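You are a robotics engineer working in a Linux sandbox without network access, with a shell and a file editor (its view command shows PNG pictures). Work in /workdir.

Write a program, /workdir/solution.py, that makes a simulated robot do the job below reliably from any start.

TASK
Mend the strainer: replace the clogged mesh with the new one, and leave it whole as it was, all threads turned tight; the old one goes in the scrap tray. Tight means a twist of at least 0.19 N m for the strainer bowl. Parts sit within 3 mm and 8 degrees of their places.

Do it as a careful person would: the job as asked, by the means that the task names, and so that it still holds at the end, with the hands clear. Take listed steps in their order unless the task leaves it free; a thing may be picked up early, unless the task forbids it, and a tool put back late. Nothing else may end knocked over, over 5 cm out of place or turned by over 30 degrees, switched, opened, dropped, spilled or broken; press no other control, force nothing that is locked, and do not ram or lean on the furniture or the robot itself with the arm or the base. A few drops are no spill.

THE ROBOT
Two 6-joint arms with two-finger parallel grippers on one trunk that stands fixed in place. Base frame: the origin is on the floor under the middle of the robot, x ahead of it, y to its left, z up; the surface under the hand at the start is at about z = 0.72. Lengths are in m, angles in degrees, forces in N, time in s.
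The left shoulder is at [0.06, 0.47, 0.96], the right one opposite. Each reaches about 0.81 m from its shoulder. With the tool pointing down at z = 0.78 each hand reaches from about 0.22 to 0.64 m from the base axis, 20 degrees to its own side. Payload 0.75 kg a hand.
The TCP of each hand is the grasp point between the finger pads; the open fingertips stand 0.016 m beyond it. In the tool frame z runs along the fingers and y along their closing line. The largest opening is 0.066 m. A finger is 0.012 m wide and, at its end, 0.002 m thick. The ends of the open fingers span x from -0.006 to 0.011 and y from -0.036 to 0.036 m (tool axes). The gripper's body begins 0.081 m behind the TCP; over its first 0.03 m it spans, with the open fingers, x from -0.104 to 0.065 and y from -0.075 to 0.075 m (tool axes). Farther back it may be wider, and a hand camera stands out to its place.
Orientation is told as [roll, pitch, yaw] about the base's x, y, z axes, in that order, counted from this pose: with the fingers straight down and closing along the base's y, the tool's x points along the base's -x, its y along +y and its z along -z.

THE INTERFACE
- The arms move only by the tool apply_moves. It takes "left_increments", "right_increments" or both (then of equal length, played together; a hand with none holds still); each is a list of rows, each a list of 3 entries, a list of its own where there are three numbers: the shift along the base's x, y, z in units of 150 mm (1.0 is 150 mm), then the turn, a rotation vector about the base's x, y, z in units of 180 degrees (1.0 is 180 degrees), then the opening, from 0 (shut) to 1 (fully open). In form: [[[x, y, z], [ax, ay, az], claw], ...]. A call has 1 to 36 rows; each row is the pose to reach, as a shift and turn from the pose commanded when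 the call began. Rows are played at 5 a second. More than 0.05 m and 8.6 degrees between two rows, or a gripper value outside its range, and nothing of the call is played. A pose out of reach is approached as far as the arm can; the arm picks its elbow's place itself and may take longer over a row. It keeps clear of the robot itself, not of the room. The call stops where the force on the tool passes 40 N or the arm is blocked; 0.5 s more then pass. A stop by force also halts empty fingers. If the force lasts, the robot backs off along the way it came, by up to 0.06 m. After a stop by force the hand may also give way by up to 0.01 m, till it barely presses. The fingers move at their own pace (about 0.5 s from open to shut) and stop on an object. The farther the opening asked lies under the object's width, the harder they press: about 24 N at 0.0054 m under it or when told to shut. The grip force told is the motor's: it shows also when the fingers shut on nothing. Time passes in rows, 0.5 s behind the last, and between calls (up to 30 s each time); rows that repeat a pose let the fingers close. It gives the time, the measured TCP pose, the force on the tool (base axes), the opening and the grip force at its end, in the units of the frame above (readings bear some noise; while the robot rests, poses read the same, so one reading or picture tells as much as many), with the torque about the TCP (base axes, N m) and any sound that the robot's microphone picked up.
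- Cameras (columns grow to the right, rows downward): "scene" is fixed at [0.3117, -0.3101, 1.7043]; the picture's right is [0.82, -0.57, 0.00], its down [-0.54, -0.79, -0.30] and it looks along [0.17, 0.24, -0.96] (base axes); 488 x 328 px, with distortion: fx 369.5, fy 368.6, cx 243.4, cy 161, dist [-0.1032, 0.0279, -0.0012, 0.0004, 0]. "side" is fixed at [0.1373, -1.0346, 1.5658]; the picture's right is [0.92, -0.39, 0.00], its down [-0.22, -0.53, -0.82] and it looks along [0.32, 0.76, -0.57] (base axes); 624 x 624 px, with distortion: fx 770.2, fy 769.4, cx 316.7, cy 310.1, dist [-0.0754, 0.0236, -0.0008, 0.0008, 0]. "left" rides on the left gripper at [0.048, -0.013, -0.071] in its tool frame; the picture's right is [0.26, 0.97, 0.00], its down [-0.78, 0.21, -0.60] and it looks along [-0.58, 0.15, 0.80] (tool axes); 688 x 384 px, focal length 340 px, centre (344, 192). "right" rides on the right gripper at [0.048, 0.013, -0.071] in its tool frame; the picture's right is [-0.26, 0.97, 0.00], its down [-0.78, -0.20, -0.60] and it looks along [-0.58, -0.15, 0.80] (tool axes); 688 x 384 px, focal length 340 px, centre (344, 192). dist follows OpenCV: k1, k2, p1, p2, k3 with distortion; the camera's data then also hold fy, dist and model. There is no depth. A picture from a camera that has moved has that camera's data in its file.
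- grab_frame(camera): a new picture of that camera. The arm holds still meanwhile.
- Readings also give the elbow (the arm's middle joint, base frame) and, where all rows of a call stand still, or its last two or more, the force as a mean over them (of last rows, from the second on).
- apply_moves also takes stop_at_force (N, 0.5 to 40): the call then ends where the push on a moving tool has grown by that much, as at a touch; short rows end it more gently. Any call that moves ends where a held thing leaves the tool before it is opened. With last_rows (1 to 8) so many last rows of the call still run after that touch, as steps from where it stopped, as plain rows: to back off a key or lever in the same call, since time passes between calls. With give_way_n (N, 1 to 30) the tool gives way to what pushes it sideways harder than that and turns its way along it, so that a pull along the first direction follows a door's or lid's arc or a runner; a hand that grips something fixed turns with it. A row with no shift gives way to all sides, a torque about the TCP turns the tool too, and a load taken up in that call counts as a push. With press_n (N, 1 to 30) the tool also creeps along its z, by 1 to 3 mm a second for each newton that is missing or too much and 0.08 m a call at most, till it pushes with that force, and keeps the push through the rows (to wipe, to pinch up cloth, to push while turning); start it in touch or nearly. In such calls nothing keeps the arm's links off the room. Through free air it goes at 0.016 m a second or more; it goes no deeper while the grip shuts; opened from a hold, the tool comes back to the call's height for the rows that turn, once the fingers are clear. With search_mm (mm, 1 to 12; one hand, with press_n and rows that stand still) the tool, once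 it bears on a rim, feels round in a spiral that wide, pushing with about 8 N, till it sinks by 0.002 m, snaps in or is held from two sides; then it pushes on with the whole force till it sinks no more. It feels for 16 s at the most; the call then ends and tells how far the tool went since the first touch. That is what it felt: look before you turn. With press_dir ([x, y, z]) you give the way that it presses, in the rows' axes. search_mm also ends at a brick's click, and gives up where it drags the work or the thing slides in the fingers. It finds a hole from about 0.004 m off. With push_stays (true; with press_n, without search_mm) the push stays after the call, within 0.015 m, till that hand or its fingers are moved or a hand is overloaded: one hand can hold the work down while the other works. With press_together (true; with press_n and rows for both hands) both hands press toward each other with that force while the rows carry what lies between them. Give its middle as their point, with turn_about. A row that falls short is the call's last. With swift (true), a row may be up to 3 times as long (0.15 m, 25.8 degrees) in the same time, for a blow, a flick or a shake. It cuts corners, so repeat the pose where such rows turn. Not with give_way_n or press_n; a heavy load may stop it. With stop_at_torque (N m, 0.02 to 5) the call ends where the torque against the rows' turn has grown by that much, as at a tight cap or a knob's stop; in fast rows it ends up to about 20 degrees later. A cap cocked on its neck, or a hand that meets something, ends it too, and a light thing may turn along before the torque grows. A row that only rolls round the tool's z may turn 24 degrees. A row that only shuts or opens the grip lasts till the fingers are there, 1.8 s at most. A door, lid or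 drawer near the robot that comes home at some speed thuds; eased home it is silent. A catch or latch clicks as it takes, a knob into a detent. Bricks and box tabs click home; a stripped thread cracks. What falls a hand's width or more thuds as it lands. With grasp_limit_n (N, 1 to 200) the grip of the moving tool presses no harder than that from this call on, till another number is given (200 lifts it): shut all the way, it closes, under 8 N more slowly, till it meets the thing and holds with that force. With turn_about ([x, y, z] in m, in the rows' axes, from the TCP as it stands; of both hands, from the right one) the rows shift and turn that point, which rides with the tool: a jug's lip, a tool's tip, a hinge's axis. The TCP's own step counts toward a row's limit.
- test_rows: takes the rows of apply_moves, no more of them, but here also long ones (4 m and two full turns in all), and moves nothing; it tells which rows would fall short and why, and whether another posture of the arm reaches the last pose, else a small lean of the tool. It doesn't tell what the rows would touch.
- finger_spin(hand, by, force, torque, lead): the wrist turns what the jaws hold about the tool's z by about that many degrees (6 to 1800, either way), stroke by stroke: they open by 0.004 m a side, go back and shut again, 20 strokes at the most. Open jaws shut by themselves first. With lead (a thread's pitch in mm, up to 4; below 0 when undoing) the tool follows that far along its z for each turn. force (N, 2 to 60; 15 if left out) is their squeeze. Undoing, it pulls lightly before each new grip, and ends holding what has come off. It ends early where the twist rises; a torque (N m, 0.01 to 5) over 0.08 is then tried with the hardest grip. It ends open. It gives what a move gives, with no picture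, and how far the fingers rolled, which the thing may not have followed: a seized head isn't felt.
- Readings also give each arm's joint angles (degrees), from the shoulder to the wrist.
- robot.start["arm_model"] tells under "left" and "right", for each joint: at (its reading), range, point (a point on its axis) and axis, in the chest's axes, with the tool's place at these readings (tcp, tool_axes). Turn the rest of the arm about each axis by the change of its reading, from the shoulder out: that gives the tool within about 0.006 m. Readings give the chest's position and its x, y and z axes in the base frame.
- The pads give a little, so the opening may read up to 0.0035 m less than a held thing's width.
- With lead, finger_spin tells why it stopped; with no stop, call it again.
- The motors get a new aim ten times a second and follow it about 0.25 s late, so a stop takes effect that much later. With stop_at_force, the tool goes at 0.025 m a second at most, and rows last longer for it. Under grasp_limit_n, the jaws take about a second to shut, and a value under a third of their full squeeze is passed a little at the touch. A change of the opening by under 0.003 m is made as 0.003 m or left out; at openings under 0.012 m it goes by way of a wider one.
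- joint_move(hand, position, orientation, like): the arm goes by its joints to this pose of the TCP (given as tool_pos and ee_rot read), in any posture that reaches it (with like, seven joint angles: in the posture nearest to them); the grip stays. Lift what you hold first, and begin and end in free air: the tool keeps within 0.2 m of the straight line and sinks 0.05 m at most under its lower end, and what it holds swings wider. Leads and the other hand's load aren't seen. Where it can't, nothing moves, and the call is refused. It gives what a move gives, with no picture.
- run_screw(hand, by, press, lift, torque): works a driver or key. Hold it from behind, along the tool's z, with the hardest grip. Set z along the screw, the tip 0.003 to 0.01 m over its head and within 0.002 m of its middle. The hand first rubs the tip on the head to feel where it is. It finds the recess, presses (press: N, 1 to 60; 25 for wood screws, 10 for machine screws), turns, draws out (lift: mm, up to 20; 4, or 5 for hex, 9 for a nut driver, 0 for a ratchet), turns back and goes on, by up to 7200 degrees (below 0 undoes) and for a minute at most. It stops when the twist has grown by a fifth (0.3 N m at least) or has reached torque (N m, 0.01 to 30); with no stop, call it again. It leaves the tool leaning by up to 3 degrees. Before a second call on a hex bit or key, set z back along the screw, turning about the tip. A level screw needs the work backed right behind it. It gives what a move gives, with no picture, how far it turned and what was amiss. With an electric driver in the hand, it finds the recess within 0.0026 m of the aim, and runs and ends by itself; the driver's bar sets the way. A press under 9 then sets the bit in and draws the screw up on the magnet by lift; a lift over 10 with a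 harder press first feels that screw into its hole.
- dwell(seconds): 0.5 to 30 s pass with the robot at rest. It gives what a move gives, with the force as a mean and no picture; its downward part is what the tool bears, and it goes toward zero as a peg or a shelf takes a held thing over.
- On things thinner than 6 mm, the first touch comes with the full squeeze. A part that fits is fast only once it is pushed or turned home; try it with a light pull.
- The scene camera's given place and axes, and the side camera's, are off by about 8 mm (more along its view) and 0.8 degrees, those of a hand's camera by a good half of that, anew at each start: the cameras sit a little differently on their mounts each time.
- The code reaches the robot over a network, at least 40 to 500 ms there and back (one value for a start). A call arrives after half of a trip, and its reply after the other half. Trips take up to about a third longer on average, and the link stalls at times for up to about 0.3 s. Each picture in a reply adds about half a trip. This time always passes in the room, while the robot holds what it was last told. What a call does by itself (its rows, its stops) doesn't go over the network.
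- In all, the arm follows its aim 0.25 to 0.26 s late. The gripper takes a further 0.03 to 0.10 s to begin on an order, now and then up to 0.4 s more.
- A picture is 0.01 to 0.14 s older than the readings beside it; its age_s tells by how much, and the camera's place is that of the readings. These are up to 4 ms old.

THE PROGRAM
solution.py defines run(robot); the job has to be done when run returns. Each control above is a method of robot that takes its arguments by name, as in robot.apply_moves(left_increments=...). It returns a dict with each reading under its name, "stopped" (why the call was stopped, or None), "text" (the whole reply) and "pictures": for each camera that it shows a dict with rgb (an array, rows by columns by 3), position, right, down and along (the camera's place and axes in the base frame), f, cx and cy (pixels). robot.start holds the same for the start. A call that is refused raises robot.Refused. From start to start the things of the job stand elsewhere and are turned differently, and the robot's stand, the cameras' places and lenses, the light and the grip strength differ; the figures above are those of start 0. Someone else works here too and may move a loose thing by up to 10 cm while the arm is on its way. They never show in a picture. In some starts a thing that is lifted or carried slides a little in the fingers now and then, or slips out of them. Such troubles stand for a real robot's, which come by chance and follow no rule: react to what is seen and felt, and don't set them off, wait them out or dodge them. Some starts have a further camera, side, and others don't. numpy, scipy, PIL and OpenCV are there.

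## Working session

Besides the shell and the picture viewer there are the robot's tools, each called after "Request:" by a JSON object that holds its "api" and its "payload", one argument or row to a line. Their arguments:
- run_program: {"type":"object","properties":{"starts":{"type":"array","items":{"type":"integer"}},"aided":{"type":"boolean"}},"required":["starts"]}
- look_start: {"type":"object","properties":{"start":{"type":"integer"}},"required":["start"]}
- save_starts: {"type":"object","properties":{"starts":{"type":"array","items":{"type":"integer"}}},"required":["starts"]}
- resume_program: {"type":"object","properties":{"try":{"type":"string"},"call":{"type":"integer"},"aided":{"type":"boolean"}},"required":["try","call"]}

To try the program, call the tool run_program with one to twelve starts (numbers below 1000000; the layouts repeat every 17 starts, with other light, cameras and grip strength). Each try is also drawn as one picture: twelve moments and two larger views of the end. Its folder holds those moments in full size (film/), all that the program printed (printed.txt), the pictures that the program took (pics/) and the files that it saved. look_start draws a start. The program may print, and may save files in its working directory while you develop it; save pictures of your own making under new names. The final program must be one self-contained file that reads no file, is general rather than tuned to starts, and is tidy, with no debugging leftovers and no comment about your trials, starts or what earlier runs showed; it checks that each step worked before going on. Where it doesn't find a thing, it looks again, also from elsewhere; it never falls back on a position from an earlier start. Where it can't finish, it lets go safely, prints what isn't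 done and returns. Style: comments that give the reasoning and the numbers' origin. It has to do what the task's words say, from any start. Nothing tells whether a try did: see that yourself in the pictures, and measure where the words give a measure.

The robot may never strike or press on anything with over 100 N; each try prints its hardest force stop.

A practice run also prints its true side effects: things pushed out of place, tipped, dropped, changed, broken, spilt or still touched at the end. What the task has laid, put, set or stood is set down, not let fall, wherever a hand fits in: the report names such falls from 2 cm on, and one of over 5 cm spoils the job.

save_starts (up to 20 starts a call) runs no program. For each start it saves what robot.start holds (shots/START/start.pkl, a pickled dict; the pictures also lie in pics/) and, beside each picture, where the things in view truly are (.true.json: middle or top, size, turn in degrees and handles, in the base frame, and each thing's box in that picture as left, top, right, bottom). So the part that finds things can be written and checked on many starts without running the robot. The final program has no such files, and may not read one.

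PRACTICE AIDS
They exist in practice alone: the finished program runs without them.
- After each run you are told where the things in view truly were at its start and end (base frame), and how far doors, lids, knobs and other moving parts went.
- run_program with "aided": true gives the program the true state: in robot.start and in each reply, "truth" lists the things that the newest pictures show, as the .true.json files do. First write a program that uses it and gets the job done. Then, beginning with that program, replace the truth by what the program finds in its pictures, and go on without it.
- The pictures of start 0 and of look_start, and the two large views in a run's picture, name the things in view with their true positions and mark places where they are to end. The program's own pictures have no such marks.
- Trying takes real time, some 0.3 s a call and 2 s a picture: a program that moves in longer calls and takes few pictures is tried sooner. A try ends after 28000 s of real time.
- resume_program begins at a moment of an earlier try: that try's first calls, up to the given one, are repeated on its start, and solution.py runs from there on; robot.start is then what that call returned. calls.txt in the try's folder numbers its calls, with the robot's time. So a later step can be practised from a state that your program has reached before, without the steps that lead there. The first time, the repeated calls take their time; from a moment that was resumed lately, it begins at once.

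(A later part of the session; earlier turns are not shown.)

```bash
cd /workdir; cat src/a_geom.py src/b_cam.py src/c_kit.py
```

```text
import cv2
import numpy as np
from scipy.spatial import ConvexHull
from scipy.spatial.transform import Rotation

UP = np.array([0.0, 0.0, 1.0])


class Trouble(Exception):
    """A step did not work and cannot be made good."""


# ---------------------------------------------------------------- poses (4 x 4 matrices)

def frame(position=(0, 0, 0), axes=np.eye(3)):
    pose = np.eye(4)
    pose[:3, :3], pose[:3, 3] = axes, position
    return pose


def rotation(vector):
    return cv2.Rodrigues(np.asarray(vector, float))[0]


def rotvec(axes):
    return Rotation.from_matrix(axes).as_rotvec()


def twist(step):
    """The pose that six numbers stand for: a shift and a rotation vector."""
    return frame(step[:3], rotation(step[3:6]))


def nudged(pose, step):
    """The pose shifted, and turned about its own origin, along the outer axes."""
    return frame(pose[:3, 3] + step[:3], rotation(step[3:6]) @ pose[:3, :3])


def shifted(pose, shift):
    return frame(pose[:3, 3] + shift, pose[:3, :3])


def turned(pose, vector, pivot):
    """The pose turned by a rotation vector about a point."""
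    return frame(pivot, rotation(vector)) @ shifted(pose, -pivot)


def gap(start, end):
    """The step with which nudged() leads from start to end."""
    return np.r_[end[:3, 3] - start[:3, 3], rotvec(end[:3, :3] @ start[:3, :3].T)]


def apply(pose, points):
    return np.asarray(points, float) @ pose[:3, :3].T + pose[:3, 3]


def unit(vectors):
    return vectors / (np.linalg.norm(vectors, axis=-1, keepdims=True) + 1e-12)


def angle_between(a, b):
    return np.degrees(np.arccos(np.clip(unit(a) @ unit(b), -1, 1)))


def wrapped(degrees):
    return (degrees + 180) % 360 - 180


def slopes(function, x, step=1e-5):
    """Jacobian by forward differences."""
    base = function(x)
    return np.stack([(function(x + step * e) - base) / step for e in np.eye(len(x))], -1)


def tool_axes(heading, lean=0.0, roll=0.0):
    """Fingers down, then rolled, then leaning forward by `lean` toward `heading` (degrees)."""
    turn = Rotation.from_euler("zyz", [roll, -lean, heading], degrees=True).as_matrix()
    return turn @ np.diag([-1.0, 1.0, -1.0])


# ---------------------------------------------------------------- pictures

class View:
    """A picture with its camera's pose (columns: right, down, along)."""

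    def __init__(self, picture, pose=None, wood=np.float32([180, 150, 112])):
        self.picture = picture
        self.image = picture["rgb"].astype(np.float32)
        self.focal = np.array([picture["f"], picture.get("fy", picture["f"])], float)
        self.centre = np.array([picture["cx"], picture["cy"]], float)
        self.distortion = np.array(picture.get("dist", np.zeros(5)), float)
        self.pose = self.given_pose(picture) if pose is None else pose
        self.wood = wood
        self.hidden = np.zeros(self.image.shape[:2], bool)

    @staticmethod
    def given_pose(picture):
        axes = np.array([picture["right"], picture["down"], picture["along"]], float).T
        return frame(picture["position"], Rotation.from_matrix(axes).as_matrix())

    def project(self, points, pose=None):
        """Pixels of the points; those behind the camera or far aside land outside the picture."""
        pose = self.pose if pose is None else pose
        local = (np.asarray(points, float) - pose[:3, 3]) @ pose[:3, :3]
        flat = local[..., :2] / np.maximum(local[..., 2:], 1e-3)
        if self.distortion.any():
            k1, k2, p1, p2, k3 = self.distortion
            x, y = flat[..., 0], flat[..., 1]
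            r2 = np.minimum(x * x + y * y, 1.2)
            gain = 1 + r2 * (k1 + r2 * (k2 + r2 * k3))
            flat = np.stack([x * gain + 2 * p1 * x * y + p2 * (r2 + 2 * x * x),
                             y * gain + 2 * p2 * x * y + p1 * (r2 + 2 * y * y)], -1)
        return flat * self.focal + self.centre

    def ray(self, pixels):
        flat = (np.asarray(pixels, float) - self.centre) / self.focal
        if self.distortion.any():
            flat = cv2.undistortPoints(flat.reshape(-1, 1, 2), np.eye(3), self.distortion).reshape(flat.shape)
        return unit(np.concatenate([flat, np.ones(flat.shape[:-1] + (1,))], -1) @ self.pose[:3, :3].T)

    def on_level(self, pixels, z):
        ray, eye = self.ray(pixels), self.pose[:3, 3]
        return eye + ray * (z - eye[2]) / ray[..., 2:]

    def contains(self, pixels, margin=4):
        height, width = self.image.shape[:2]
        return ((pixels > margin) & (pixels < [width - 1 - margin, height - 1 - margin])).all(-1)

    def normals(self, points, tangents, pose=None):
        """Outward normals in the picture of an outline that runs counter-clockwise as it is seen."""
        along = unit(self.project(points + 1e-4 * tangents, pose) - self.project(points, pose))
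        return along[:, ::-1] * [-1, 1]

    def colours(self, rgb):
        return np.log((rgb + 10) / (self.wood + 10))

    def answers(self, judge):
        """For 16 ways that an edge may face: how well one within 2 px of each pixel suits the judge."""
        log = self.colours(cv2.GaussianBlur(self.image, (0, 0), 0.8))
        right, down = cv2.Sobel(log, -1, 1, 0), cv2.Sobel(log, -1, 0, 1)
        slope = (right ** 2 + down ** 2).sum(2) + 1e-3
        answers = []
        for turn in np.arange(16) * np.pi / 8:
            x, y = float(np.cos(turn)), float(np.sin(turn))
            inner, outer = (cv2.warpAffine(log, np.array([[1, 0, k * x], [0, 1, k * y]]), log.shape[1::-1]) for k in (2, -2))
            square = np.clip((((x * right + y * down) ** 2).sum(2) / slope - 0.6) / 0.25, 0, 1)
            answers.append(cv2.dilate(np.minimum(judge(inner, outer), 0.7) * square / 0.7, np.ones((5, 5))))
        return np.array(answers)

    def hide(self, solids, margin=4):
        """Leave out the pixels that these convex solids (each a cloud of points) cover."""
        mask = np.zeros(self.image.shape[:2], np.uint8)
        for solid in solids:
            solid = solid[(solid - self.pose[:3, 3]) @ self.pose[:3, 2] > 0.004]
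            if len(solid):
                hull = cv2.convexHull(np.clip(self.project(solid), -2e4, 2e4).round().astype(np.int32))
                cv2.fillConvexPoly(mask, hull, 1)
        self.hidden = cv2.dilate(mask, np.ones((2 * margin + 1,) * 2, np.uint8)) > 0

    def shows(self, pixels):
        at = np.clip(pixels.round(), 0, np.array(self.hidden.shape[::-1]) - 1).astype(int)
        return self.contains(pixels) & ~self.hidden[at[..., 1], at[..., 0]]


def sample(image, pixels):
    grid = pixels.reshape(len(pixels), -1, 2).astype(np.float32)
    values = cv2.remap(image, grid[..., 0], grid[..., 1], cv2.INTER_LINEAR, borderMode=cv2.BORDER_REPLICATE)
    return values.reshape(pixels.shape[:-1] + image.shape[2:])


# A judge rates from 0 to 1 whether the colours inside and outside of a line make the edge that
# it stands for. Colours are logarithms, less those of the board's wood, so that neither
# exposure nor colour cast shows in them.

def step_judge(step):
    """For an edge that is known by the ratio of its two colours."""
    hue, size = unit(np.array(step, np.float32)), np.linalg.norm(step)

    def judge(inner, outer):
        along = (inner - outer) @ hue
        aside = np.linalg.norm(inner - outer - along[..., None] * hue, axis=-1)
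        share = np.clip(along / size, 1e-6, None)
        return np.minimum(share, share ** -1.5) * np.exp(-0.5 * (aside / (0.08 + 0.15 * np.abs(along))) ** 2)
    return judge


def colour_gap(colours, colour, spread):
    """Their squared distance from a colour (brightness, red less green, blue less green)."""
    red, green, blue = np.moveaxis(colours, -1, 0)
    return sum(((seen - middle) / unit) ** 2 for seen, middle, unit in zip((green, red - green, blue - green), colour, spread))


def likeness(colours, colour, spread):
    return np.exp(-0.125 * colour_gap(colours, colour, spread) ** 2)


class Profiles:
    """How well each place along the normals, up to `reach` px either way, suits its edge."""

    def __init__(self, view, pixels, normals, judges, reach):
        self.reach = int(reach)
        span = np.arange(-self.reach - 4, self.reach + 5)
        across = np.arange(-2, 3)[:, None] * (normals[:, ::-1] * [1, -1])[:, None, None]
        line = pixels[:, None] + span[:, None] * normals[:, None]
        self.rgb = sample(view.image, line[:, :, None] + across).mean(2)
        log = view.colours(self.rgb)
        inner, outer = (log[:, 1:-7] + log[:, 2:-6] + log[:, 3:-5]) / 3, (log[:, 5:-3] + log[:, 6:-2] + log[:, 7:-1]) / 3
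        self.steps, self.score = inner - outer, np.zeros(inner.shape[:2], np.float32)
        for judge in set(judges):
            self.score[judges == judge] = judge(inner[judges == judge], outer[judges == judge])
        self.score *= view.contains(line[:, 4:-4], 3)

    def likeliest(self, jacobian, stiffness, x):
        """The change of x that puts most edges in place, by a random search that narrows down."""
        random, pool = np.random.default_rng(0), np.zeros((1, len(x)))
        rows, slack = np.arange(len(jacobian)), self.reach / 3
        while slack > 1:
            width = 2 * int(slack / 2) + 1
            soft = cv2.blur(cv2.dilate(np.minimum(self.score, 0.7), np.ones((1, width))), (width, 1))
            spread = np.linalg.inv(stiffness + jacobian.T @ jacobian / (len(rows) * 2 * slack ** 2))
            trials = np.vstack([pool, pool[random.integers(len(pool), size=1500)]
                                + random.normal(size=(1500, len(x))) @ np.linalg.cholesky(spread).T])
            at = np.clip(np.round(trials @ jacobian.T).astype(int) + self.reach, 0, 2 * self.reach)
            merit = soft[rows, at].mean(1) - 0.002 * (((x + trials) @ stiffness) * (x + trials)).sum(1)
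            pool, slack = trials[np.argsort(-merit)[:50]], slack / 1.5
        return pool[0]

    def edges(self):
        """The offset (px) of the best edge on each normal, and its quality from 0 to 1."""
        span = np.arange(-self.reach, self.reach + 1)
        best = (self.score * np.exp(-0.5 * (span / (self.reach + 1)) ** 2)).argmax(1)
        rows, near = np.arange(len(best)), np.arange(-2, 3)
        # The fraction of a pixel comes from the centroid of the steepest part of the slope.
        slope = np.clip(-np.einsum("ntc,nc->nt", np.gradient(self.rgb, axis=1), self.steps[rows, best]), 0, None)
        peak = best + near[slope[rows[:, None], best[:, None] + 4 + near].argmax(1)]
        mass = slope[rows[:, None], peak[:, None] + 4 + near]
        mass = np.clip(mass - 0.35 * mass[:, 2:3], 0, None) + 1e-9
        return peak - self.reach + mass @ near / mass.sum(1), self.score[rows, best]


class EdgeFit:
    """Fits the parameters x of a model to a picture's edges, under a Gaussian prior about 0.

    model(x) gives the edges that can be seen at x: a function from the parameters to their
    pixels, their outward normals and their judges. They are sought 3.5 times as far as the
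    prior leaves them in doubt, and count as good to `grain` pixels. `good` tells which
    of them were found in the end.
    """

    def __init__(self, view, model, prior, grain=1.0):
        prior = np.diag(np.square(prior)) if np.ndim(prior) == 1 else prior
        stiffness = np.linalg.inv(prior)
        self.x, self.covariance, reach, rounds = np.zeros(len(prior)), prior, None, 3
        while rounds:
            pixels, normals, judges = model(self.x)
            self.normals, self.judges, self.good = normals, judges, np.zeros(len(judges), bool)
            if len(judges) < 8:
                return
            jacobian = slopes(lambda y: (pixels(y) * normals).sum(1) / grain, self.x)
            if reach is None:
                reach = min(120, 3.5 * np.sqrt(np.percentile(((jacobian @ prior) * jacobian).sum(1), 90)))
            profiles = Profiles(view, pixels(self.x), grain * normals, judges, max(reach, 3))
            if reach > 4:
                self.x, reach = self.x + profiles.likeliest(jacobian, stiffness, self.x), reach / 4
                continue
            offset, quality = profiles.edges()
            trust, change = np.clip((quality - 0.15) / 0.35, 0, 1), np.zeros(len(prior))
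            for scale in (3, 2, 1.5, 1, 1):
                weight = trust / (1 + ((jacobian @ change - offset) / scale) ** 2) ** 2
                information = jacobian.T @ (jacobian * weight[:, None]) + stiffness
                change = np.linalg.solve(information, jacobian.T @ (weight * offset) - stiffness @ self.x)
            self.debug = pixels(self.x + change), weight
            self.x, self.covariance = self.x + change, np.linalg.inv(information)
            self.good, rounds = weight > 0.25, rounds - 1


# ---------------------------------------------------------------- the kit
# The kit frame has its origin under the strainer's axis, z as in the base frame and the
# board's long side along y. Sizes (m) were measured on the kit and in pictures of it.

TABLE_Z, BOARD_Z, PLATE_Z, NECK_Z = 0.72, 0.732, 0.744, 0.798
TRAY_Z, TRAY_RIM_Z = 0.736, 0.757
BOARD = (0.04, 0.0, 0.15, 0.37)                 # middle x, y; half sizes x, y
PLATE = (0.0, 0.0, 0.0596, 0.0848)
LABEL = (-0.0501, 0.0, 0.00684, 0.0554)
TRAY = (0.0, 0.0, 0.06, 0.07)
TABLE = (0.035, -0.04, 0.185, 0.48)             # from its front edge to the card and the next kit

# Colours beside the wood's (see colour_gap), with how far they spread in light and shade.
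WOOD = (0.0, 0.0, 0.0), (0.7, 0.12, 0.14)
SLATE = (-0.4, -0.25, 0.35), (0.6, 0.12, 0.1)
RED = (-0.8, 0.76, 0.16), (0.7, 0.25, 0.25)

WOOD_TO_TABLE, WOOD_TO_SHADE = step_judge((0.58, 0.39, 0.27)), step_judge((0.82, 0.72, 0.67))
PLATE_TO_WOOD, LABEL_TO_PLATE = step_judge((-0.52, -0.33, -0.08)), step_judge((0.72, 0.62, 0.53))
FINGER_TO_REST = step_judge((-1.2, -1.1, -0.95))


def rectangle(shape, eye, counts):
    """Points along a level rectangle, their tangents, and whether their side faces the eye."""
    x, y, half_x, half_y = shape
    corners = np.array([[-1, -1], [1, -1], [1, 1], [-1, 1], [-1, -1]]) * [half_x, half_y] + [x, y]
    points, tangents, facing = [], [], []
    for i in range(4):
        side, count = corners[i + 1] - corners[i], counts[i % 2]
        points += list(corners[i] + np.outer((np.arange(count) + 0.5) / count, side))
        tangents += [np.r_[unit(side), 0]] * count
        facing += [(eye[:2] - corners[i]) @ [side[1], -side[0]] > 0] * count
    return np.array(points), np.array(tangents), np.array(facing)


def level_pose(x, y, yaw):
    return frame([x, y, 0], rotation(UP * yaw))


def board_edges(eye):
    """The board's edges as seen from the eye: points, tangents and judges."""
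    points, tangents, facing = rectangle(BOARD, eye, (40, 100))
    return (np.c_[points, np.full(len(points), BOARD_Z)], tangents,
            np.where(facing, WOOD_TO_SHADE, WOOD_TO_TABLE))


def stand_edges(eye):
    """The same for the stand's plate and its label, in the stand's own frame."""
    plate, plate_along, facing = rectangle(PLATE, eye, (30, 42))
    label, label_along, _ = rectangle(LABEL, eye, (4, 28))
    # Where a side of the plate shows, it is that side's foot that meets the wood.
    heights = np.r_[np.where(facing, BOARD_Z, PLATE_Z), np.full(len(label), PLATE_Z + 0.0003)]
    return (np.c_[np.vstack([plate, label]), heights], np.vstack([plate_along, label_along]),
            np.repeat([PLATE_TO_WOOD, LABEL_TO_PLATE], [len(plate), len(label)]))


def ring(radius, z, count=24):
    turn = np.arange(count) * 2 * np.pi / count
    return np.c_[radius * np.cos(turn), radius * np.sin(turn), np.full(count, z)]


def cylinder(radius, bottom, top):
    return np.vstack([ring(radius, z) for z in np.linspace(bottom, top, int((top - bottom) / 0.015) + 2)])


def box(*spans):
    return np.stack(np.meshgrid(*spans), -1).reshape(-1, 3)


def body_solids():
    """The strainer's brass body: its pipe along y and its upright neck."""
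    return [cylinder(0.019, -0.084, 0.084)[:, [0, 2, 1]] + UP * 0.765, cylinder(0.028, PLATE_Z, NECK_Z)]


def finger_corners(opening, side):
    """The corners of a finger's outline as the hand camera sees it, in the tool frame."""
    corners = np.array([[-0.01734, 0.00431, -0.0293], [-0.00141, 0, 0.0157], [0.00831, 0, 0.0157],
                        [0.00831, 0.00235, 0.0157], [0.01662, 0.01885, -0.0243]])
    return (corners + [0, opening / 2, 0]) * [1, side, 1]


def finger_edges(opening):
    points, tangents = [], []
    for side in (1, -1):
        corners = finger_corners(opening, side)
        for first, count, margin in ((0, 30, 0.03), (1, 12, 0.12), (3, 30, 0.03)):
            edge = corners[first + 1] - corners[first]
            points += list(corners[first] + np.outer(np.linspace(margin, 1 - margin, count), edge))
            tangents += [-side * edge] * count
    return np.array(points), np.array(tangents)


def finger_solids(opening):
    """Hulls that hold each finger as far back as the camera sees it."""
    hull = np.array([[-0.002, 0, 0.016], [0.009, 0, 0.016], [0.009, 0.003, 0.016], [-0.029, 0.007, -0.06],
                     [0.025, 0.007, -0.06], [0.025, 0.035, -0.06], [-0.029, 0.035, -0.06]])
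    return [(hull + [0, opening / 2, 0]) * [1, side, 1] for side in (1, -1)]


def hand_solids(opening):
    """The fingers, the gripper's body as the robot's data give it, and the camera's housing."""
    return finger_solids(opening) + [box((-0.104, 0.065), (-0.075, 0.075), (-0.2, -0.081)),
                                     box((0.03, 0.068), (-0.03, 0.03), (-0.09, -0.059))]
```

```bash
cd /workdir; cat src/c_parts.py src/c_room.py
```

```text
# ---------------------------------------------------------------- the loose parts
# A part's frame has its origin in the middle of its foot and z along its axis.

GLASS = (-0.75, -0.2, 0.22), (1.0, 0.5, 0.5)


def colour_judge(colour, spread):
    """For the outline of a part of known colour, before whatever lies behind it."""
    def judge(inner, outer):
        contrast = np.linalg.norm(inner - outer, axis=-1)
        return likeness(inner, colour, spread) * contrast / (contrast + 0.15)
    return judge


def bore_judge(colour, spread):
    """For the mouth of a tube: dark inside, with the tube's own colour around it."""
    def judge(inner, outer):
        darker = np.clip((outer - inner).mean(-1) - 0.15, 0, None)
        return likeness(outer, colour, spread) * darker / (darker + 0.15)
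    return judge


def daylight_judge(inner, outer):
    """For an opening at the far end of a dark bore."""
    brighter = np.clip((inner - outer).mean(-1) - 0.15, 0, None)
    return (outer[..., 1] < -0.6) * brighter / (brighter + 0.15)


def glass_judge(inner, outer):
    """Glass draws what lies behind it toward its own grey-green; the bowl's collar is plainly dark."""
    nearer = np.sqrt(colour_gap(outer, *GLASS)) - np.sqrt(colour_gap(inner, *GLASS))
    darker = np.clip((outer - inner).mean(-1) - 0.1, 0, None) * (inner[..., 1] < -0.7)
    return np.maximum(np.clip(nearer - 0.03, 0, None) / (np.abs(nearer) + 0.1), darker / (darker + 0.25))


def pierces(eye, points, radius, bottom, top):
    """Whether the rays from the eye through the points meet an upright cylinder."""
    ray = points - eye
    ends = (np.array([[bottom], [top]]) - eye[2]) / ray[:, 2]
    nearest = np.clip(-(ray[:, :2] @ eye[:2]) / (ray[:, :2] ** 2).sum(1), ends.min(0), ends.max(0))
    return np.linalg.norm(eye[:2] + nearest[:, None] * ray[:, :2], axis=1) < radius


class Part:
    """A round part: its shape, its look, how it is held and where it sits in the strainer.

    stack: its cylinders (radius, bottom, top). holds: (height of the pads, width) when it stands
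    and when it lies. seat: the height of its foot when it is in, and as it begins to enter.
    tilts: the angles at which it can lie.
    """

    def __init__(self, name, stack, holds, seat, colour=None, bore=0.0, tilts=(90,)):
        self.name, self.stack, self.holds, self.bore = name, stack, holds, bore
        self.seat, self.rim = seat
        self.radius, self.height = max(piece[0] for piece in stack), stack[-1][2]
        self.cloud = np.vstack([cylinder(*piece) for piece in stack])
        self.judge = colour_judge(*colour) if colour else glass_judge
        self.bore_judge = bore_judge(*colour) if bore else None
        # A plain cylinder looks the same end for end, but its length calls for finer steps.
        self.rests = [(0, 0)] + [(tilt, yaw) for tilt in tilts
                                 for yaw in (range(0, 180, 10) if len(stack) == 1 else range(0, 360, 30))]

    def middle(self, pose):
        return apply(pose, UP * self.height / 2)

    def posed(self, middle, tilt, yaw):
        axes = rotation(UP * np.radians(yaw)) @ rotation([0, np.radians(tilt), 0])
        return frame(middle - axes[:, 2] * self.height / 2, axes)

    def resting(self, spot, tilt, yaw):
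        """The pose in which it touches the ground, with its middle over this spot of it."""
        pose = self.posed(spot, tilt, yaw)
        return shifted(pose, UP * (spot[2] - apply(pose, self.cloud)[:, 2].min()))

    def edges(self, eye, count, held=False):
        """Points, tangents and judges of the outline seen from the eye, `count` to a full circle."""
        circle, distance = ring(1, 0, count), np.hypot(*eye[:2])
        around = np.cross(UP, circle)
        points, tangents, judges = [], [], []
        for piece in self.stack:
            radius, bottom, top = piece
            front, lines, ways = circle @ eye > radius, [], []
            for z, outward in ((bottom, -1), (top, 1)):
                rim = front != ((eye[2] - z) * outward > 0)
                lines.append(radius * circle[rim] + z * UP)
                ways.append(around[rim])
            length = (top - bottom) * distance / np.linalg.norm(eye - UP * top)
            steps = int(length * count / (2 * np.pi * radius) + 0.5) * (distance > radius)
            for turn in np.arctan2(eye[1], eye[0]) + np.array([-1, 1]) * np.arccos(min(1, radius / distance)):
                heights = bottom + (top - bottom) * (np.arange(steps) + 0.5) / max(steps, 1)
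                lines.append([radius * np.cos(turn), radius * np.sin(turn), 0] + np.outer(heights, UP))
                ways.append(np.tile(UP, (steps, 1)))
            lines, ways = np.vstack(lines), np.vstack(ways)
            ways *= np.sign((np.cross(lines - eye, ways) * (lines - UP * (bottom + top) / 2)).sum(1))[:, None]
            bare = np.ones(len(lines), bool)
            for other in set(self.stack) - {piece}:
                bare &= ~pierces(eye, lines, *other)
            points.append(lines[bare])
            tangents.append(ways[bare])
            judges += [self.judge] * bare.sum()
        for z, outward in ((0, -1), (self.height, 1)):
            if self.bore and unit(eye - z * UP)[2] * outward > 0.5:
                points.append(self.bore * circle + z * UP)
                tangents.append(outward * around)
                judges += [self.bore_judge] * count
                if held:
                    # The far mouth, seen through the near one, tells where a held tube points.
                    far = self.bore * circle + (self.height - z) * UP
                    through = pierces(eye, far, 0.9 * self.bore, z, z)
                    points.append(far[through])
                    tangents.append(outward * around[through])
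                    judges += [daylight_judge] * through.sum()
        return np.vstack(points), np.vstack(tangents), np.array(judges)

    def fit(self, view, placed, prior, floor=0.0, held=False):
        """Fit the pose placed(x) to the part's outline in the view; below `floor` it is sunk in."""
        eye = view.pose[:3, 3]

        def model(x):
            pose = placed(x)
            points, tangents, judges = self.edges(apply(np.linalg.inv(pose), eye), 48, held)
            outer = apply(pose, points)
            pixels = view.project(outer)
            # What is nearer to the camera than 0.065 m stands in front of the fingers.
            near = (np.linalg.norm(outer - eye, axis=1) < 0.065) | (judges == daylight_judge)
            seen = (view.shows(pixels) | near & view.contains(pixels)) & (outer[:, 2] > floor)
            normals = view.normals(outer, tangents @ pose[:3, :3].T)
            return lambda y: view.project(apply(placed(y), points[seen])), normals[seen], judges[seen]

        # Facets and chamfers make an outline unsure by 1/45 of its radius, nearby more than a pixel.
        top = apply(placed(np.zeros(len(prior))), UP * self.height)
        fit = EdgeFit(view, model, prior, max(1.0, self.radius / 45 * view.focal[0] / np.linalg.norm(top - eye)))
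        fit.pose = placed(fit.x)
        # The merit is the share of the outline found. Its worst side counts extra, since a
        # corner or a strip of something else matches on two sides only.
        whole = len(self.edges(apply(np.linalg.inv(fit.pose), eye), 48)[0])
        sides = [fit.good[side].mean() for side in ring(1, 0, 8)[:, :2] @ fit.normals.T > 0.7 if side.sum() > 4]
        fit.merit = 0.7 * fit.good.sum() / max(len(fit.good), (0.4 if held else 0.6) * whole) + 0.3 * min(sides, default=0)
        return fit

    def track(self, view, pose, doubt, floor=0.0):
        """Fit the part near a pose at which it rests; `doubt` holds the spread across, up and in angle."""
        ways = np.array([0.4 * pose[:3, 1], UP]) if abs(pose[2, 2]) < 0.9 else 0.03 * np.eye(3)[:2]
        return self.fit(view, lambda x: shifted(turned(pose, x[3:] @ ways, self.middle(pose)), x[:3]),
                        np.array(doubt)[[0, 0, 1, 2, 2]], floor)

    def right_way_round(self, view, pose):
        """A lying bowl's outline is the same end for end, but its foot wears a dark collar."""
        if self.judge is not glass_judge or pose[2, 2] > 0.9:
            return pose
        eye = apply(np.linalg.inv(pose), view.pose[:3, 3])
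        front = ring(self.radius, 0)[np.argsort(-ring(1, 0) @ eye)[:5]]
        pixels = view.project(apply(pose, [front + UP * 0.006, front + UP * (self.height - 0.006)]))
        foot, top = np.median(view.colours(sample(view.image, pixels))[..., 1], 1)
        foot_seen, top_seen = view.shows(pixels).all(1)
        swap = top < foot - 0.4 if foot_seen and top_seen else top < -1.2 if top_seen else foot_seen and foot > -0.9
        return turned(pose, np.pi * pose[:3, 1], self.middle(pose)) if swap else pose

    def search(self, view, ground):
        """Fits of the part anywhere in the view, standing or lying on ground(), the best first."""
        answers = {judge: view.answers(judge) for judge in (self.judge, self.bore_judge) if judge}
        # The outline is worked out once for a cell of 32 px, and slid over it in steps of 4 px.
        shifts = np.stack(np.meshgrid(*[np.arange(-14, 16, 4)] * 2), -1).reshape(-1, 1, 2)
        cells = np.stack(np.meshgrid(*[np.arange(16, size, 32) for size in view.hidden.shape[::-1]]), -1).reshape(-1, 2)
        cells = cells[(view.ray(cells)[:, 2] < -0.4) & view.shows(cells + shifts).any(0)]
        guesses = []
        for tilt, yaw in self.rests:
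            rise = self.middle(self.resting(np.zeros(3), tilt, yaw))[2]
            spots = view.on_level(cells, BOARD_Z + rise)
            on_table = within(TABLE, np.eye(4), spots)
            for cell, level in zip(cells[on_table], ground(spots[on_table]) + rise):
                pose = self.posed(view.on_level(cell, level), tilt, yaw)
                points, tangents, judges = self.edges(apply(np.linalg.inv(pose), view.pose[:3, 3]), 24)
                normals = view.normals(apply(pose, points), tangents @ pose[:3, :3].T)
                way = np.round(np.arctan2(normals[:, 1], normals[:, 0]) * 8 / np.pi).astype(int) % 16
                pixels = view.project(apply(pose, points)) + shifts
                shown = view.shows(pixels)
                x, y = np.where(shown[..., None], pixels.round(), 0).astype(int).transpose(2, 0, 1)
                found = sum(answer[way, y, x] * (judges == judge) for judge, answer in answers.items())
                score = (found * shown).sum(1) / np.maximum(shown.sum(1), 0.7 * len(points))
                guesses.append((score.max(), view.on_level(cell + shifts[score.argmax(), 0], level), tilt, yaw))
        guesses.sort(key=lambda guess: -guess[0])
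        fits = []
        for tilt in {tilt for tilt, _ in self.rests}:
            for score, middle, _, yaw in [guess for guess in guesses if guess[2] == tilt][:10 if tilt else 4]:
                fit = self.track(view, self.resting(np.r_[middle[:2], ground(middle)], tilt, yaw), (0.003, 0.002, 0.15))
                fit.merit, fit.pose = (2 * fit.merit + score) / 3, self.right_way_round(view, fit.pose)
                fits.append(fit)
        return sorted(fits, key=lambda fit: -fit.merit)


MESH = dict(stack=((0.0144, 0.0, 0.0658),), holds=((0.034, 0.0277),) * 2, seat=(0.782, NECK_Z), bore=0.0118)
OLD_MESH = Part("clogged mesh", colour=((-0.8, 0.3, -0.15), (0.5, 0.18, 0.25)), **MESH)
NEW_MESH = Part("new mesh", colour=((-0.25, -0.13, 0.24), (0.55, 0.08, 0.1)), **MESH)
# The plug is held by its knob, and by its flange when it lies.
PLUG = Part("plug", ((0.0115, 0.0, 0.0087), (0.0159, 0.0087, 0.0108), (0.007, 0.0108, 0.025)),
            ((0.022, 0.0136), (0.0098, 0.031)), (0.840, 0.848), ((-0.45, -0.47, 0.68), (0.6, 0.23, 0.2)), tilts=(58, 122))
# The bowl's seat is where it rests on its thread; three turns of 2 mm take it down from there.
BOWL = Part("bowl", ((0.0245, 0.0, 0.0884),), ((0.052, 0.0482),) * 2, (0.7925, NECK_Z))
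PITCH, BOWL_TIGHT_Z = 0.002, 0.7865


# ---------------------------------------------------------------- what stands where

def level_grid(middle, half, step):
    """Points on a level, as a picture whose rows run along x."""
    x, y = (np.arange(-round(size / step), round(size / step) + 1) * step for size in half)
    return np.stack(np.meshgrid(x, y, [0.0], indexing="ij"), -1)[:, :, 0] + middle


def within(shape, pose, points, margin=0.0):
    """Whether the points lie over a rectangle that stands at this pose."""
    return (np.abs(apply(np.linalg.inv(pose), points)[..., :2] - shape[:2]) < np.add(shape[2:], margin)).all(-1)


def match_level(view, middle, half, yaws, patches):
    """The pose within `half` of `middle` at which coloured rectangles best cover their colours.

    patches: (rectangle, colour, weight). Returns the pose, and the area (m2) of the first
    patch that is seen to have its colour.
    """
    size = np.hypot(*np.add(np.abs(patches[0][0][:2]), patches[0][0][2:]))
    grid, around = level_grid(middle, np.add(half, size), 0.004), level_grid(np.zeros(3), (size, size), 0.004)
    pixels = view.project(grid)
    colours = view.colours(sample(view.image, pixels))
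    votes = [((2 * likeness(colours, *colour) - 1) * view.shows(pixels)).astype(np.float32) for _, colour, _ in patches]
    best = (-np.inf, None)
    for yaw in yaws:
        areas = [cv2.matchTemplate(vote, within(shape, level_pose(0, 0, yaw), around).astype(np.float32), cv2.TM_CCORR)
                 for vote, (shape, _, _) in zip(votes, patches)]
        spots = grid[len(around) // 2:, len(around) // 2:][:areas[0].shape[0], :areas[0].shape[1]]
        # Of places that fit equally well, as when only a corner is in view, the nearest wins.
        score = sum(area * patch[2] for area, patch in zip(areas, patches)) - 100 * np.linalg.norm(spots - middle, axis=2)
        at = np.unravel_index(score.argmax(), score.shape)
        if score[at] > best[0]:
            best = (score[at], level_pose(*spots[at][:2], yaw))
    return best[1], 0.004 ** 2 * (votes[0] > 0)[within(patches[0][0], best[1], grid)].sum()


class Bench:
    """What is known of the things on the table, in the kit frame."""

    def __init__(self):
        self.stand, self.tray = np.eye(4), None
        # The loose parts as last seen; a part in the hand is not among them.
        self.poses = {OLD_MESH: frame(UP * OLD_MESH.seat), PLUG: frame(UP * PLUG.seat), BOWL: frame(UP * BOWL_TIGHT_Z)}
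        self.spots = level_grid(np.r_[BOARD[:2], BOARD_Z], BOARD[2:], 0.002)
        self.bare = np.zeros(self.spots.shape[:2], bool)

    def axis(self, z):
        return self.stand[:3, 3] + z * UP

    def on_strainer(self, part):
        pose = self.poses.get(part)
        return pose is not None and np.linalg.norm((pose - self.stand)[:2, 3]) < 0.015 and pose[2, 2] > 0.9

    def move_stand(self, stand):
        for part in filter(self.on_strainer, list(self.poses)):
            self.poses[part] = shifted(self.poses[part], (stand - self.stand)[:3, 3])
        self.stand = stand

    def ground(self, points):
        """The height of what lies under the points."""
        in_tray = self.tray is not None and within(TRAY, self.tray, points)
        return np.select([within(PLATE, self.stand, points), in_tray, within(BOARD, np.eye(4), points)],
                         [PLATE_Z, TRAY_Z, BOARD_Z], TABLE_Z)

    def solids(self, without=None):
        return ([apply(self.stand, solid) for solid in body_solids()]
                + [apply(pose, part.cloud) for part, pose in self.poses.items() if part is not without])

    def obstacles(self, without=None):
        """Points on all that a hand or its load could run into, the card behind the board included."""
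        card = level_grid([0.22, 0, 0.95], (0, 0.2), 0.02).reshape(-1, 3)
        rims = [(PLATE, self.stand, PLATE_Z)] + [(TRAY, self.tray, TRAY_RIM_Z)] * (self.tray is not None)
        return np.vstack(self.solids(without) + [card] + [
            apply(pose, np.c_[rectangle(shape, UP, (24, 30))[0], np.full(108, z)]) for shape, pose, z in rims])

    def headroom(self, solids, margin, without=None):
        """A function of the hand's pose: how far it must rise for the solids to clear all things."""
        cloud, corners = self.obstacles(without), np.vstack(solids)
        hulls = [np.unique(ConvexHull(solid).equations.round(5), axis=0) for solid in solids]

        def rise(pose):
            low = apply(pose, corners)
            need = (self.ground(low) - low[:, 2]).max()
            near = cloud[np.linalg.norm((cloud - pose[:3, 3])[:, :2], axis=1) < 0.25] - pose[:3, 3]
            for planes in hulls:
                # A point is inside the hull for the rises between those at which it crosses its faces.
                normals = planes[:, :3] @ pose[:3, :3].T
                upward = normals[:, 2] > -1e-6
                crossing = (near @ normals.T + planes[:, 3] - margin) / np.where(upward, normals[:, 2] + 2e-6, normals[:, 2])
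                enters, leaves = crossing[:, upward].max(1), crossing[:, ~upward].min(1)
                need = leaves[enters < leaves].max(initial=need)
            return need
        return rise

    def note_bare_wood(self, view):
        """Mark the spots that show plain wood: of its colour, and without the outline of a peg."""
        pixels = view.project(self.spots)
        colours = view.colours(sample(cv2.GaussianBlur(view.image, (0, 0), 1.0), pixels))
        rough = cv2.morphologyEx(colours, cv2.MORPH_GRADIENT, np.ones((3, 3))).max(2) > 0.2
        self.bare |= view.shows(pixels) & (colour_gap(colours, *WOOD) < 2) & ~rough

    def free_spots(self, part, near, radius, shoulder):
        """Spots on the board with room for a part of this radius, the best first."""
        room = 0.002 * cv2.distanceTransform(np.pad(self.bare, 1).astype(np.uint8), cv2.DIST_L2, 5)[1:-1, 1:-1]
        spots, room = self.spots[::8, ::8].reshape(-1, 3), room[::8, ::8].ravel()
        apart = np.linalg.norm(spots[:, None, :2] - self.obstacles(part)[:, :2], axis=2).min(1)
        free = (room > radius + 0.008) & (apart > radius + 0.015) & (self.ground(spots) == BOARD_Z)
        if not free.any():
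            raise Trouble(f"there is no room on the board for the {part.name}")
        # Best is a short way, with elbow room, where upright fingers reach with ease (0.53 m from
        # the shoulder), and not by the front edge, where things would roll off.
        cost = (np.linalg.norm((spots - near)[:, :2], axis=1) + 2 * np.clip(radius + 0.04 - apart, 0, None)
                + 2 * np.clip(np.linalg.norm((spots - shoulder)[:, :2], axis=1) - 0.53, 0, None) + np.clip(-spots[:, 0], 0, None))
        return spots[free][np.argsort(cost[free])][:40]
```

```bash
cd /workdir; cat src/d_arm.py
```

```text
# ---------------------------------------------------------------- an arm

JOINTS = [0, 1, 3, 4, 5, 6]      # the readings' third joint is a dummy
FULL_OPENING = 0.066
# The joints' ranges less a few degrees; the wrist's bend also keeps 15 degrees from straight.
LOWEST, HIGHEST = np.radians([-170, -100, 6, -168, 15, -168]), np.radians([170, 66, 170, 168, 122, 168])
# Shoulder to wrist: at ease, at most for work, and in passing. Toward the full 0.606 m the arm
# gets stiff and jerky.
EASY_REACH, WRIST_REACH, LONGEST_REACH = 0.555, 0.585, 0.596
# A joint rests behind its command by its sag plus its friction. Both (degrees; waist, shoulder,
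# elbow, three of the wrist) were measured moving either way, with the hand 0.5 m out, and so
# was the lag per N m.
SAG = np.radians([0, -1.1, -0.3, 0, 0, 0])
LAG_RISING = np.radians([0.13, 0.82, 0.48, 0.15, 0.15, 0.2])
LAG_FALLING = np.radians([-0.13, -1.35, -0.62, -0.15, -0.15, -0.2])
LAG_DOUBT = np.radians([0.12, 0.45, 0.35, 0.15, 0.2, 0.2])
LAG_PER_TORQUE = np.radians([0.5, 0.68, 0.6])
# Spread of the errors between motor readings and the true pose: six joint zeros (2 to 6 degrees
# at the hand in all), the hand on its flange, the board as first seen from afar, and the stand
# on the board (x, y, yaw).
ERROR_SPREAD = np.r_[[0.015] * 3, [0.045] * 3, [0.002] * 3, [0.006] * 3,
                     0.014, 0.014, 0.004, 0.005, 0.005, 0.02, 0.002, 0.002, 0.02]
UPSET_SPREAD = np.r_[[0.0] * 6, [0.003] * 3, [0.008] * 3, 0.005, 0.005, 0, 0, 0, 0.02, 0.015, 0.015, 0.15]
FLANGE, KIT, STAND = slice(6, 12), slice(12, 18), slice(18, 21)


class Arm:
    """One arm, steered in the kit frame by the true pose that its own camera tells."""

    def __init__(self, robot, name):
        self.robot, self.name, self.side = robot, name, 1 if name == "left" else -1
        start, model = robot.start, robot.start["arm_model"][name]
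        chest = frame(start["chest position"], np.array(start["chest axes"]).T)
        self.zero = np.radians(model["at"])[JOINTS]
        self.joint_axes = unit(np.array(model["axis"])[JOINTS] @ chest[:3, :3].T)
        self.joint_points = apply(chest, np.array(model["point"])[JOINTS])
        self.zero_pose = chest @ frame(model["tcp"], Rotation.from_matrix(np.array(model["tool_axes"]).T).as_matrix())
        self.into_kit = np.eye(4)
        self.errors, self.covariance = np.zeros(len(ERROR_SPREAD)), np.diag(ERROR_SPREAD ** 2)
        self.claw, self.last_look, self.astray = 1.0, None, True
        self.sag, self.rising, self.falling = SAG, LAG_RISING, LAG_FALLING
        self.take_reading(start)
        picture = start["pictures"][name]
        self.given_mount = np.linalg.inv(self.read_pose(start)) @ View.given_pose(picture)
        self.mount, self.mount_share, self.wood = self.given_mount, 0.0, View(picture).wood
        self.find_mount(picture)

    # ---- kinematics

    def chain(self, angles):
        """The tool's pose in the base frame, and the joints' axes and points, at these angles."""
        axes, points, moved = np.empty((6, 3)), np.empty((6, 3)), np.eye(4)
        for i in range(6):
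            axes[i], points[i] = moved[:3, :3] @ self.joint_axes[i], apply(moved, self.joint_points[i])
            turn = rotation(axes[i] * (angles[i] - self.zero[i]))
            moved = frame(points[i] - turn @ points[i], turn) @ moved
        return moved @ self.zero_pose, axes, points

    def solve(self, pose, angles, damping=1e-3):
        """The joint angles for a base-frame pose, searched from the given ones."""
        for _ in range(40):
            now, axes, points = self.chain(angles)
            jacobian = np.c_[np.cross(axes, now[:3, 3] - points), axes].T
            step = np.linalg.solve(jacobian.T @ jacobian + damping ** 2 * np.eye(6), jacobian.T @ gap(now, pose))
            angles = angles + step * min(1, 0.2 / (np.abs(step).max() + 1e-12))
            if np.abs(step).max() < 1e-4:
                break
        return angles

    def true_pose(self, angles, errors=None):
        errors = self.errors if errors is None else errors
        return twist(errors[KIT]) @ self.into_kit @ self.chain(angles + errors[:6])[0] @ twist(errors[FLANGE])

    def angles_for(self, pose, angles):
        outer = np.linalg.inv(twist(self.errors[KIT]) @ self.into_kit)
        flange = outer @ pose @ np.linalg.inv(twist(self.errors[FLANGE]))
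        return self.solve(flange, angles + self.errors[:6]) - self.errors[:6]

    @property
    def pose(self):
        return self.true_pose(self.angles)

    @property
    def shoulder(self):
        return apply(twist(self.errors[KIT]) @ self.into_kit, self.joint_points[1])

    def heading(self, point):
        away = (point - self.shoulder)[:2]
        return np.degrees(np.arctan2(away[1], away[0]))

    def roll(self, pose):
        """How far the hand is turned about the upright, counted from its heading."""
        return wrapped(np.degrees(np.arctan2(-pose[0, 1], pose[1, 1])) - self.heading(self.wrist(pose)))

    def wrist(self, pose):
        return apply(pose @ np.linalg.inv(self.zero_pose @ twist(self.errors[FLANGE])), self.joint_points[4])

    def stretch(self, pose):
        return np.linalg.norm(self.wrist(pose) - self.shoulder)

    def drawn_in(self, pose, reach=WRIST_REACH):
        """The pose, moved toward the shoulder as far as it takes to reach it."""
        while self.stretch(pose) > reach:
            pose = shifted(pose, 0.002 * unit((self.shoulder - self.wrist(pose)) * [1, 1, 0]))
        return pose

    def posture(self, pose):
        """The joint angles for a pose, with the elbow up and the wrist bent down."""
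        heading = self.heading(self.wrist(pose)) - np.degrees(rotvec(self.into_kit[:3, :3])[2])
        return self.angles_for(pose, np.radians([-self.side * heading, 30, 50, 0, 90, self.side * self.roll(pose)]))

    def reaches(self, pose):
        if self.stretch(pose) > WRIST_REACH:
            return False
        angles = self.posture(pose)
        return ((LOWEST < angles) & (angles < HIGHEST)).all() and np.abs(gap(self.true_pose(angles), pose)).max() < 1e-3

    # ---- readings

    def read_pose(self, reply):
        axes = Rotation.from_euler("xyz", reply[self.name + "_ee_rot"], degrees=True).as_matrix()
        return frame(reply[self.name + "_tool_pos"], axes @ tool_axes(0))

    def take_reading(self, reply, aim=None):
        """Note a reply. `aim` holds the joint angles last commanded; after a stop they are reckoned."""
        self.reply = reply
        rounded = np.radians(reply[self.name + "_joint angles"])[JOINTS]
        self.angles = self.solve(self.read_pose(reply), rounded, damping=0.02)
        self.opening = reply[self.name + "_gripper_width"]
        self.force = np.array(reply.get(self.name + "_mean force", reply[self.name + "_contact_force"]))
        # In free air the force is only what the first three motors spend on friction.
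        _, axes, points = self.chain(self.angles)
        self.torques = -np.cross(axes[:3], points[4] - points[:3]) @ self.force
        reckoned = self.angles + self.sag * self.burden(self.angles) + np.r_[LAG_PER_TORQUE * self.torques, 0, 0, 0]
        self.aim = reckoned if aim is None else aim
        return reply

    # ---- moving

    def burden(self, angles):
        """Factors on the joints' sag and friction: the shoulder's grow with the hand's lever."""
        lever = np.linalg.norm((self.chain(angles)[0][:3, 3] - self.joint_points[1])[:2])
        return np.array([1, max(lever, 0.1) / 0.5, 1, 1, 1, 1])

    def play(self, aims, **options):
        """Command these joint angles, one set a row."""
        for first in range(0, len(aims), 36):
            origin, batch = self.chain(self.aim)[0], aims[first:first + 36]
            steps = [gap(origin, self.chain(aim)[0]) for aim in batch]
            rows = [[list(step[:3] / 0.15), list(step[3:] / np.pi), self.claw] for step in steps]
            reply = self.robot.apply_moves(**{self.name + "_increments": rows}, **options)
            self.take_reading(reply, None if reply["stopped"] else batch[-1])
            if reply["stopped"]:
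                self.astray = True
                break
        return reply

    def follow(self, poses, free=True, **options):
        """Go through these true poses, one a row, each joint led by its lag."""
        angles, way, aims = self.angles, np.zeros(6), [self.aim]
        lag = self.sag + np.clip((self.aim - angles) / self.burden(angles) - self.sag, self.falling, self.rising)
        for pose in poses:
            goal = self.angles_for(pose, angles)
            # A joint that need hardly move (under 0.04 degrees) is left where it sticks.
            pull = np.clip(np.abs(goal - angles) / np.radians(0.04) - 0.5, 0, 1)
            lag = lag + pull * (self.sag + np.where(goal > angles, self.rising, self.falling) - lag)
            way = np.where(pull > 0.5, np.sign(goal - angles), way)
            angles, aim = goal, goal + lag * self.burden(goal)
            step = gap(self.chain(aims[-1])[0], self.chain(aim)[0])
            parts = int(max(np.linalg.norm(step[:3]) / 0.045, np.degrees(np.linalg.norm(step[3:])) / 8.3)) + 1
            aims += list(np.linspace(aims[-1], aim, parts + 1)[1:])
        # The rows are smoothed, since a joint that is stopped short swings on and sticks there.
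        rows = aims[:1]
        while len(rows) < len(aims) or np.abs(rows[-1] - aims[-1]).max() > np.radians(0.2):
            rows.append((rows[-1] + aims[min(len(rows), len(aims) - 1)]) / 2)
        # A joint under load creeps on (0.5 mm a second), so the last rows take the lead off again.
        rest = angles + (self.sag + (self.rising + self.falling) / 2) * self.burden(angles)
        reply = self.play(rows[1:] + aims[-1:] * 3 + [rest] * 2, **options)
        if free and not reply["stopped"]:
            self.learn_lag(angles, way)
        return reply

    def learn_lag(self, goal, way):
        """After a move through free air: better what is known of the joints' friction and sag."""
        short = 0.5 * np.clip(goal - self.angles, -0.006, 0.006)
        self.rising = np.clip(self.rising + short * (way > 0), LAG_RISING - LAG_DOUBT, LAG_RISING + LAG_DOUBT)
        self.falling = np.clip(self.falling + short * (way < 0), LAG_FALLING - LAG_DOUBT, LAG_FALLING + LAG_DOUBT)
        sag = np.r_[(self.aim - self.angles)[:3] - LAG_PER_TORQUE * self.torques, 0, 0, 0] / self.burden(goal)
        self.sag = self.sag + 0.3 * np.clip(sag - self.sag, -0.008, 0.008)

    def wake(self):
        """A move by the joints, 0.02 m up, after which the commanded pose is known again."""
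        pose = self.chain(self.angles_for(self.drawn_in(shifted(self.pose, 0.02 * UP)), self.angles))[0]
        turn = Rotation.from_matrix(pose[:3, :3] @ tool_axes(0)).as_euler("xyz", degrees=True)
        reply = self.robot.joint_move(hand=self.name, position=list(pose[:3, 3]), orientation=list(turn),
                                      like=self.reply[self.name + "_joint angles"])
        self.take_reading(reply, self.solve(pose, self.angles))
        self.astray = False

    def line(self, start, end, pace):
        step = gap(start, end)
        count = int(max(np.linalg.norm(step[:3]) / pace, np.degrees(np.linalg.norm(step[3:])) / 5)) + 1
        return [nudged(start, step * k / count) for k in range(1, count + 1)]

    def move(self, *poses, pace=0.02, **options):
        path = [self.pose]
        for pose in poses:
            path += self.line(path[-1], pose, pace)
        return self.follow(path[1:], **options)

    def settle(self, pose, **options):
        """Move, and again while friction leaves the hand more than 0.8 mm off."""
        for _ in range(4):
            reply = self.move(pose, pace=0.006, **options)
            if reply["stopped"] or np.linalg.norm(gap(pose, self.pose)[:3]) < 0.0008:
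                break
        return reply

    def route(self, end, rise):
        """Poses from here to the end that keep rise(pose) at or under zero: up, over and down."""
        start, first, last = self.pose, self.angles, self.posture(end)
        length = np.linalg.norm((end - start)[:3, 3])
        shares = np.linspace(0, 1, int(max(length / 0.012, np.abs(last - first)[3:].max() / 0.12)) + 2)
        # Between the ends the hand is turned as its joints would have it, which keeps them in range.
        poses = [self.drawn_in(frame((start + share * (end - start))[:3, 3], self.true_pose(first + share * (last - first))[:3, :3]),
                               LONGEST_REACH) for share in shares]
        levels = np.array([pose[2, 3] for pose in poses])
        heights = levels + np.clip([rise(pose) for pose in poses], 0, None)
        # No dips, and slopes of 45 degrees at most, since the arm rounds corners off.
        heights = np.minimum(np.maximum.accumulate(heights), np.maximum.accumulate(heights[::-1])[::-1])
        apart = np.abs(shares - shares[:, None]) * length
        heights = (heights - np.clip(apart - 0.015, 0, None)).max(1, where=heights > levels + 1e-4, initial=0).clip(levels)
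        return [self.drawn_in(shifted(pose, UP * lift), LONGEST_REACH) for pose, lift in zip(poses, heights - levels)]

    def set_claw(self, claw):
        self.claw = claw
        return self.play([self.aim] * 3)

    # ---- seeing

    def picture(self):
        return self.robot.grab_frame(camera=self.name)["pictures"][self.name]

    def find_mount(self, picture):
        """The camera's true place on the hand (up to 15 mm off), from the open fingers' outline."""
        view = View(picture, self.given_mount)
        points, tangents = finger_edges(self.opening)
        fit = EdgeFit(view, lambda x: (lambda y: view.project(points, nudged(view.pose, y)),
                                       view.normals(points, tangents, nudged(view.pose, x)),
                                       np.full(len(points), FINGER_TO_REST)), [0.005] * 6)
        if fit.good.mean() > self.mount_share:
            self.mount, self.mount_share = nudged(view.pose, fit.x), fit.good.mean()

    def doubt_kit(self, stand, board):
        """Stand and board lie loose: after a hand has worked on them they may have slid this far."""
        self.covariance[STAND, STAND] += np.diag([stand, stand, 15 * stand]) ** 2
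        self.covariance[KIT, KIT] += np.diag([board, board, 0, 0, 0, 5 * board]) ** 2

    def fit_kit(self, view, covariance):
        """Fit the edges of board and stand; gives the fit, and the errors and their covariance after it."""
        effect = slopes(lambda e: np.r_[gap(view.pose, self.true_pose(self.angles, e) @ self.mount), e[STAND]],
                        self.errors)
        prior = effect @ covariance @ effect.T
        board = board_edges(view.pose[:3, 3])
        stand = stand_edges(apply(np.linalg.inv(level_pose(*self.errors[STAND])), view.pose[:3, 3]))

        def outline(x):
            placed = level_pose(*(self.errors[STAND] + x[6:]))
            return (np.vstack([board[0], apply(placed, stand[0])]), np.vstack([board[1], stand[1] @ placed[:3, :3].T]),
                    nudged(view.pose, x))

        def model(x):
            seen = view.shows(view.project(*outline(x)[::2]))
            return (lambda y: view.project(*outline(y)[::2])[seen], view.normals(*outline(x))[seen],
                    np.r_[board[2], stand[2]][seen])

        fit = EdgeFit(view, model, prior)
        of_stand = (fit.judges == PLATE_TO_WOOD) | (fit.judges == LABEL_TO_PLATE)
        fit.stand_hits = fit.good[of_stand].sum()
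        fit.sound = fit.good.sum() >= 12 and all(fit.good[kind].mean() > 0.6 for kind in (of_stand, ~of_stand) if kind.sum() > 20)
        gain = covariance @ effect.T @ np.linalg.inv(prior)
        return fit, self.errors + gain @ fit.x, covariance - gain @ (prior - fit.covariance) @ gain.T

    def look(self, solids):
        """Take a picture, and correct the arm's errors by the edges of board and stand in it."""
        picture = self.picture()
        if self.last_look is None:
            self.find_mount(picture)
        else:
            # What the error model leaves (about 1 mm, 0.15 degrees) changes with the posture.
            moved = min(1.0, 0.2 + np.abs(self.angles - self.last_look).max() / 0.2)
            self.covariance[FLANGE, FLANGE] += moved * np.diag([0.001] * 3 + [0.0025] * 3) ** 2
        view = View(picture, self.pose @ self.mount, self.wood)
        fingers = lambda: [apply(self.pose, finger) for finger in finger_solids(self.opening)]
        view.hide(fingers() + solids)
        view.fit, errors, covariance = self.fit_kit(view, self.covariance)
        if not view.fit.sound and len(view.fit.good) > 50:
            # Enough is in view but does not fit: something has slid, so search more widely.
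            view.fit, errors, covariance = self.fit_kit(view, self.covariance + np.diag(UPSET_SPREAD ** 2))
        if view.fit.sound:
            self.errors, self.covariance, self.last_look = errors, covariance, self.angles
            view.pose = self.pose @ self.mount
        pixels = view.project(level_grid(np.r_[BOARD[:2], BOARD_Z], BOARD[2:], 0.01))
        rgb = sample(view.image, pixels)[view.shows(pixels)]
        rgb = rgb[colour_gap(view.colours(rgb), *WOOD) < 6]
        if len(rgb) > 30:
            view.wood = self.wood = np.median(rgb, 0)
        view.hide(fingers())
        return view
```

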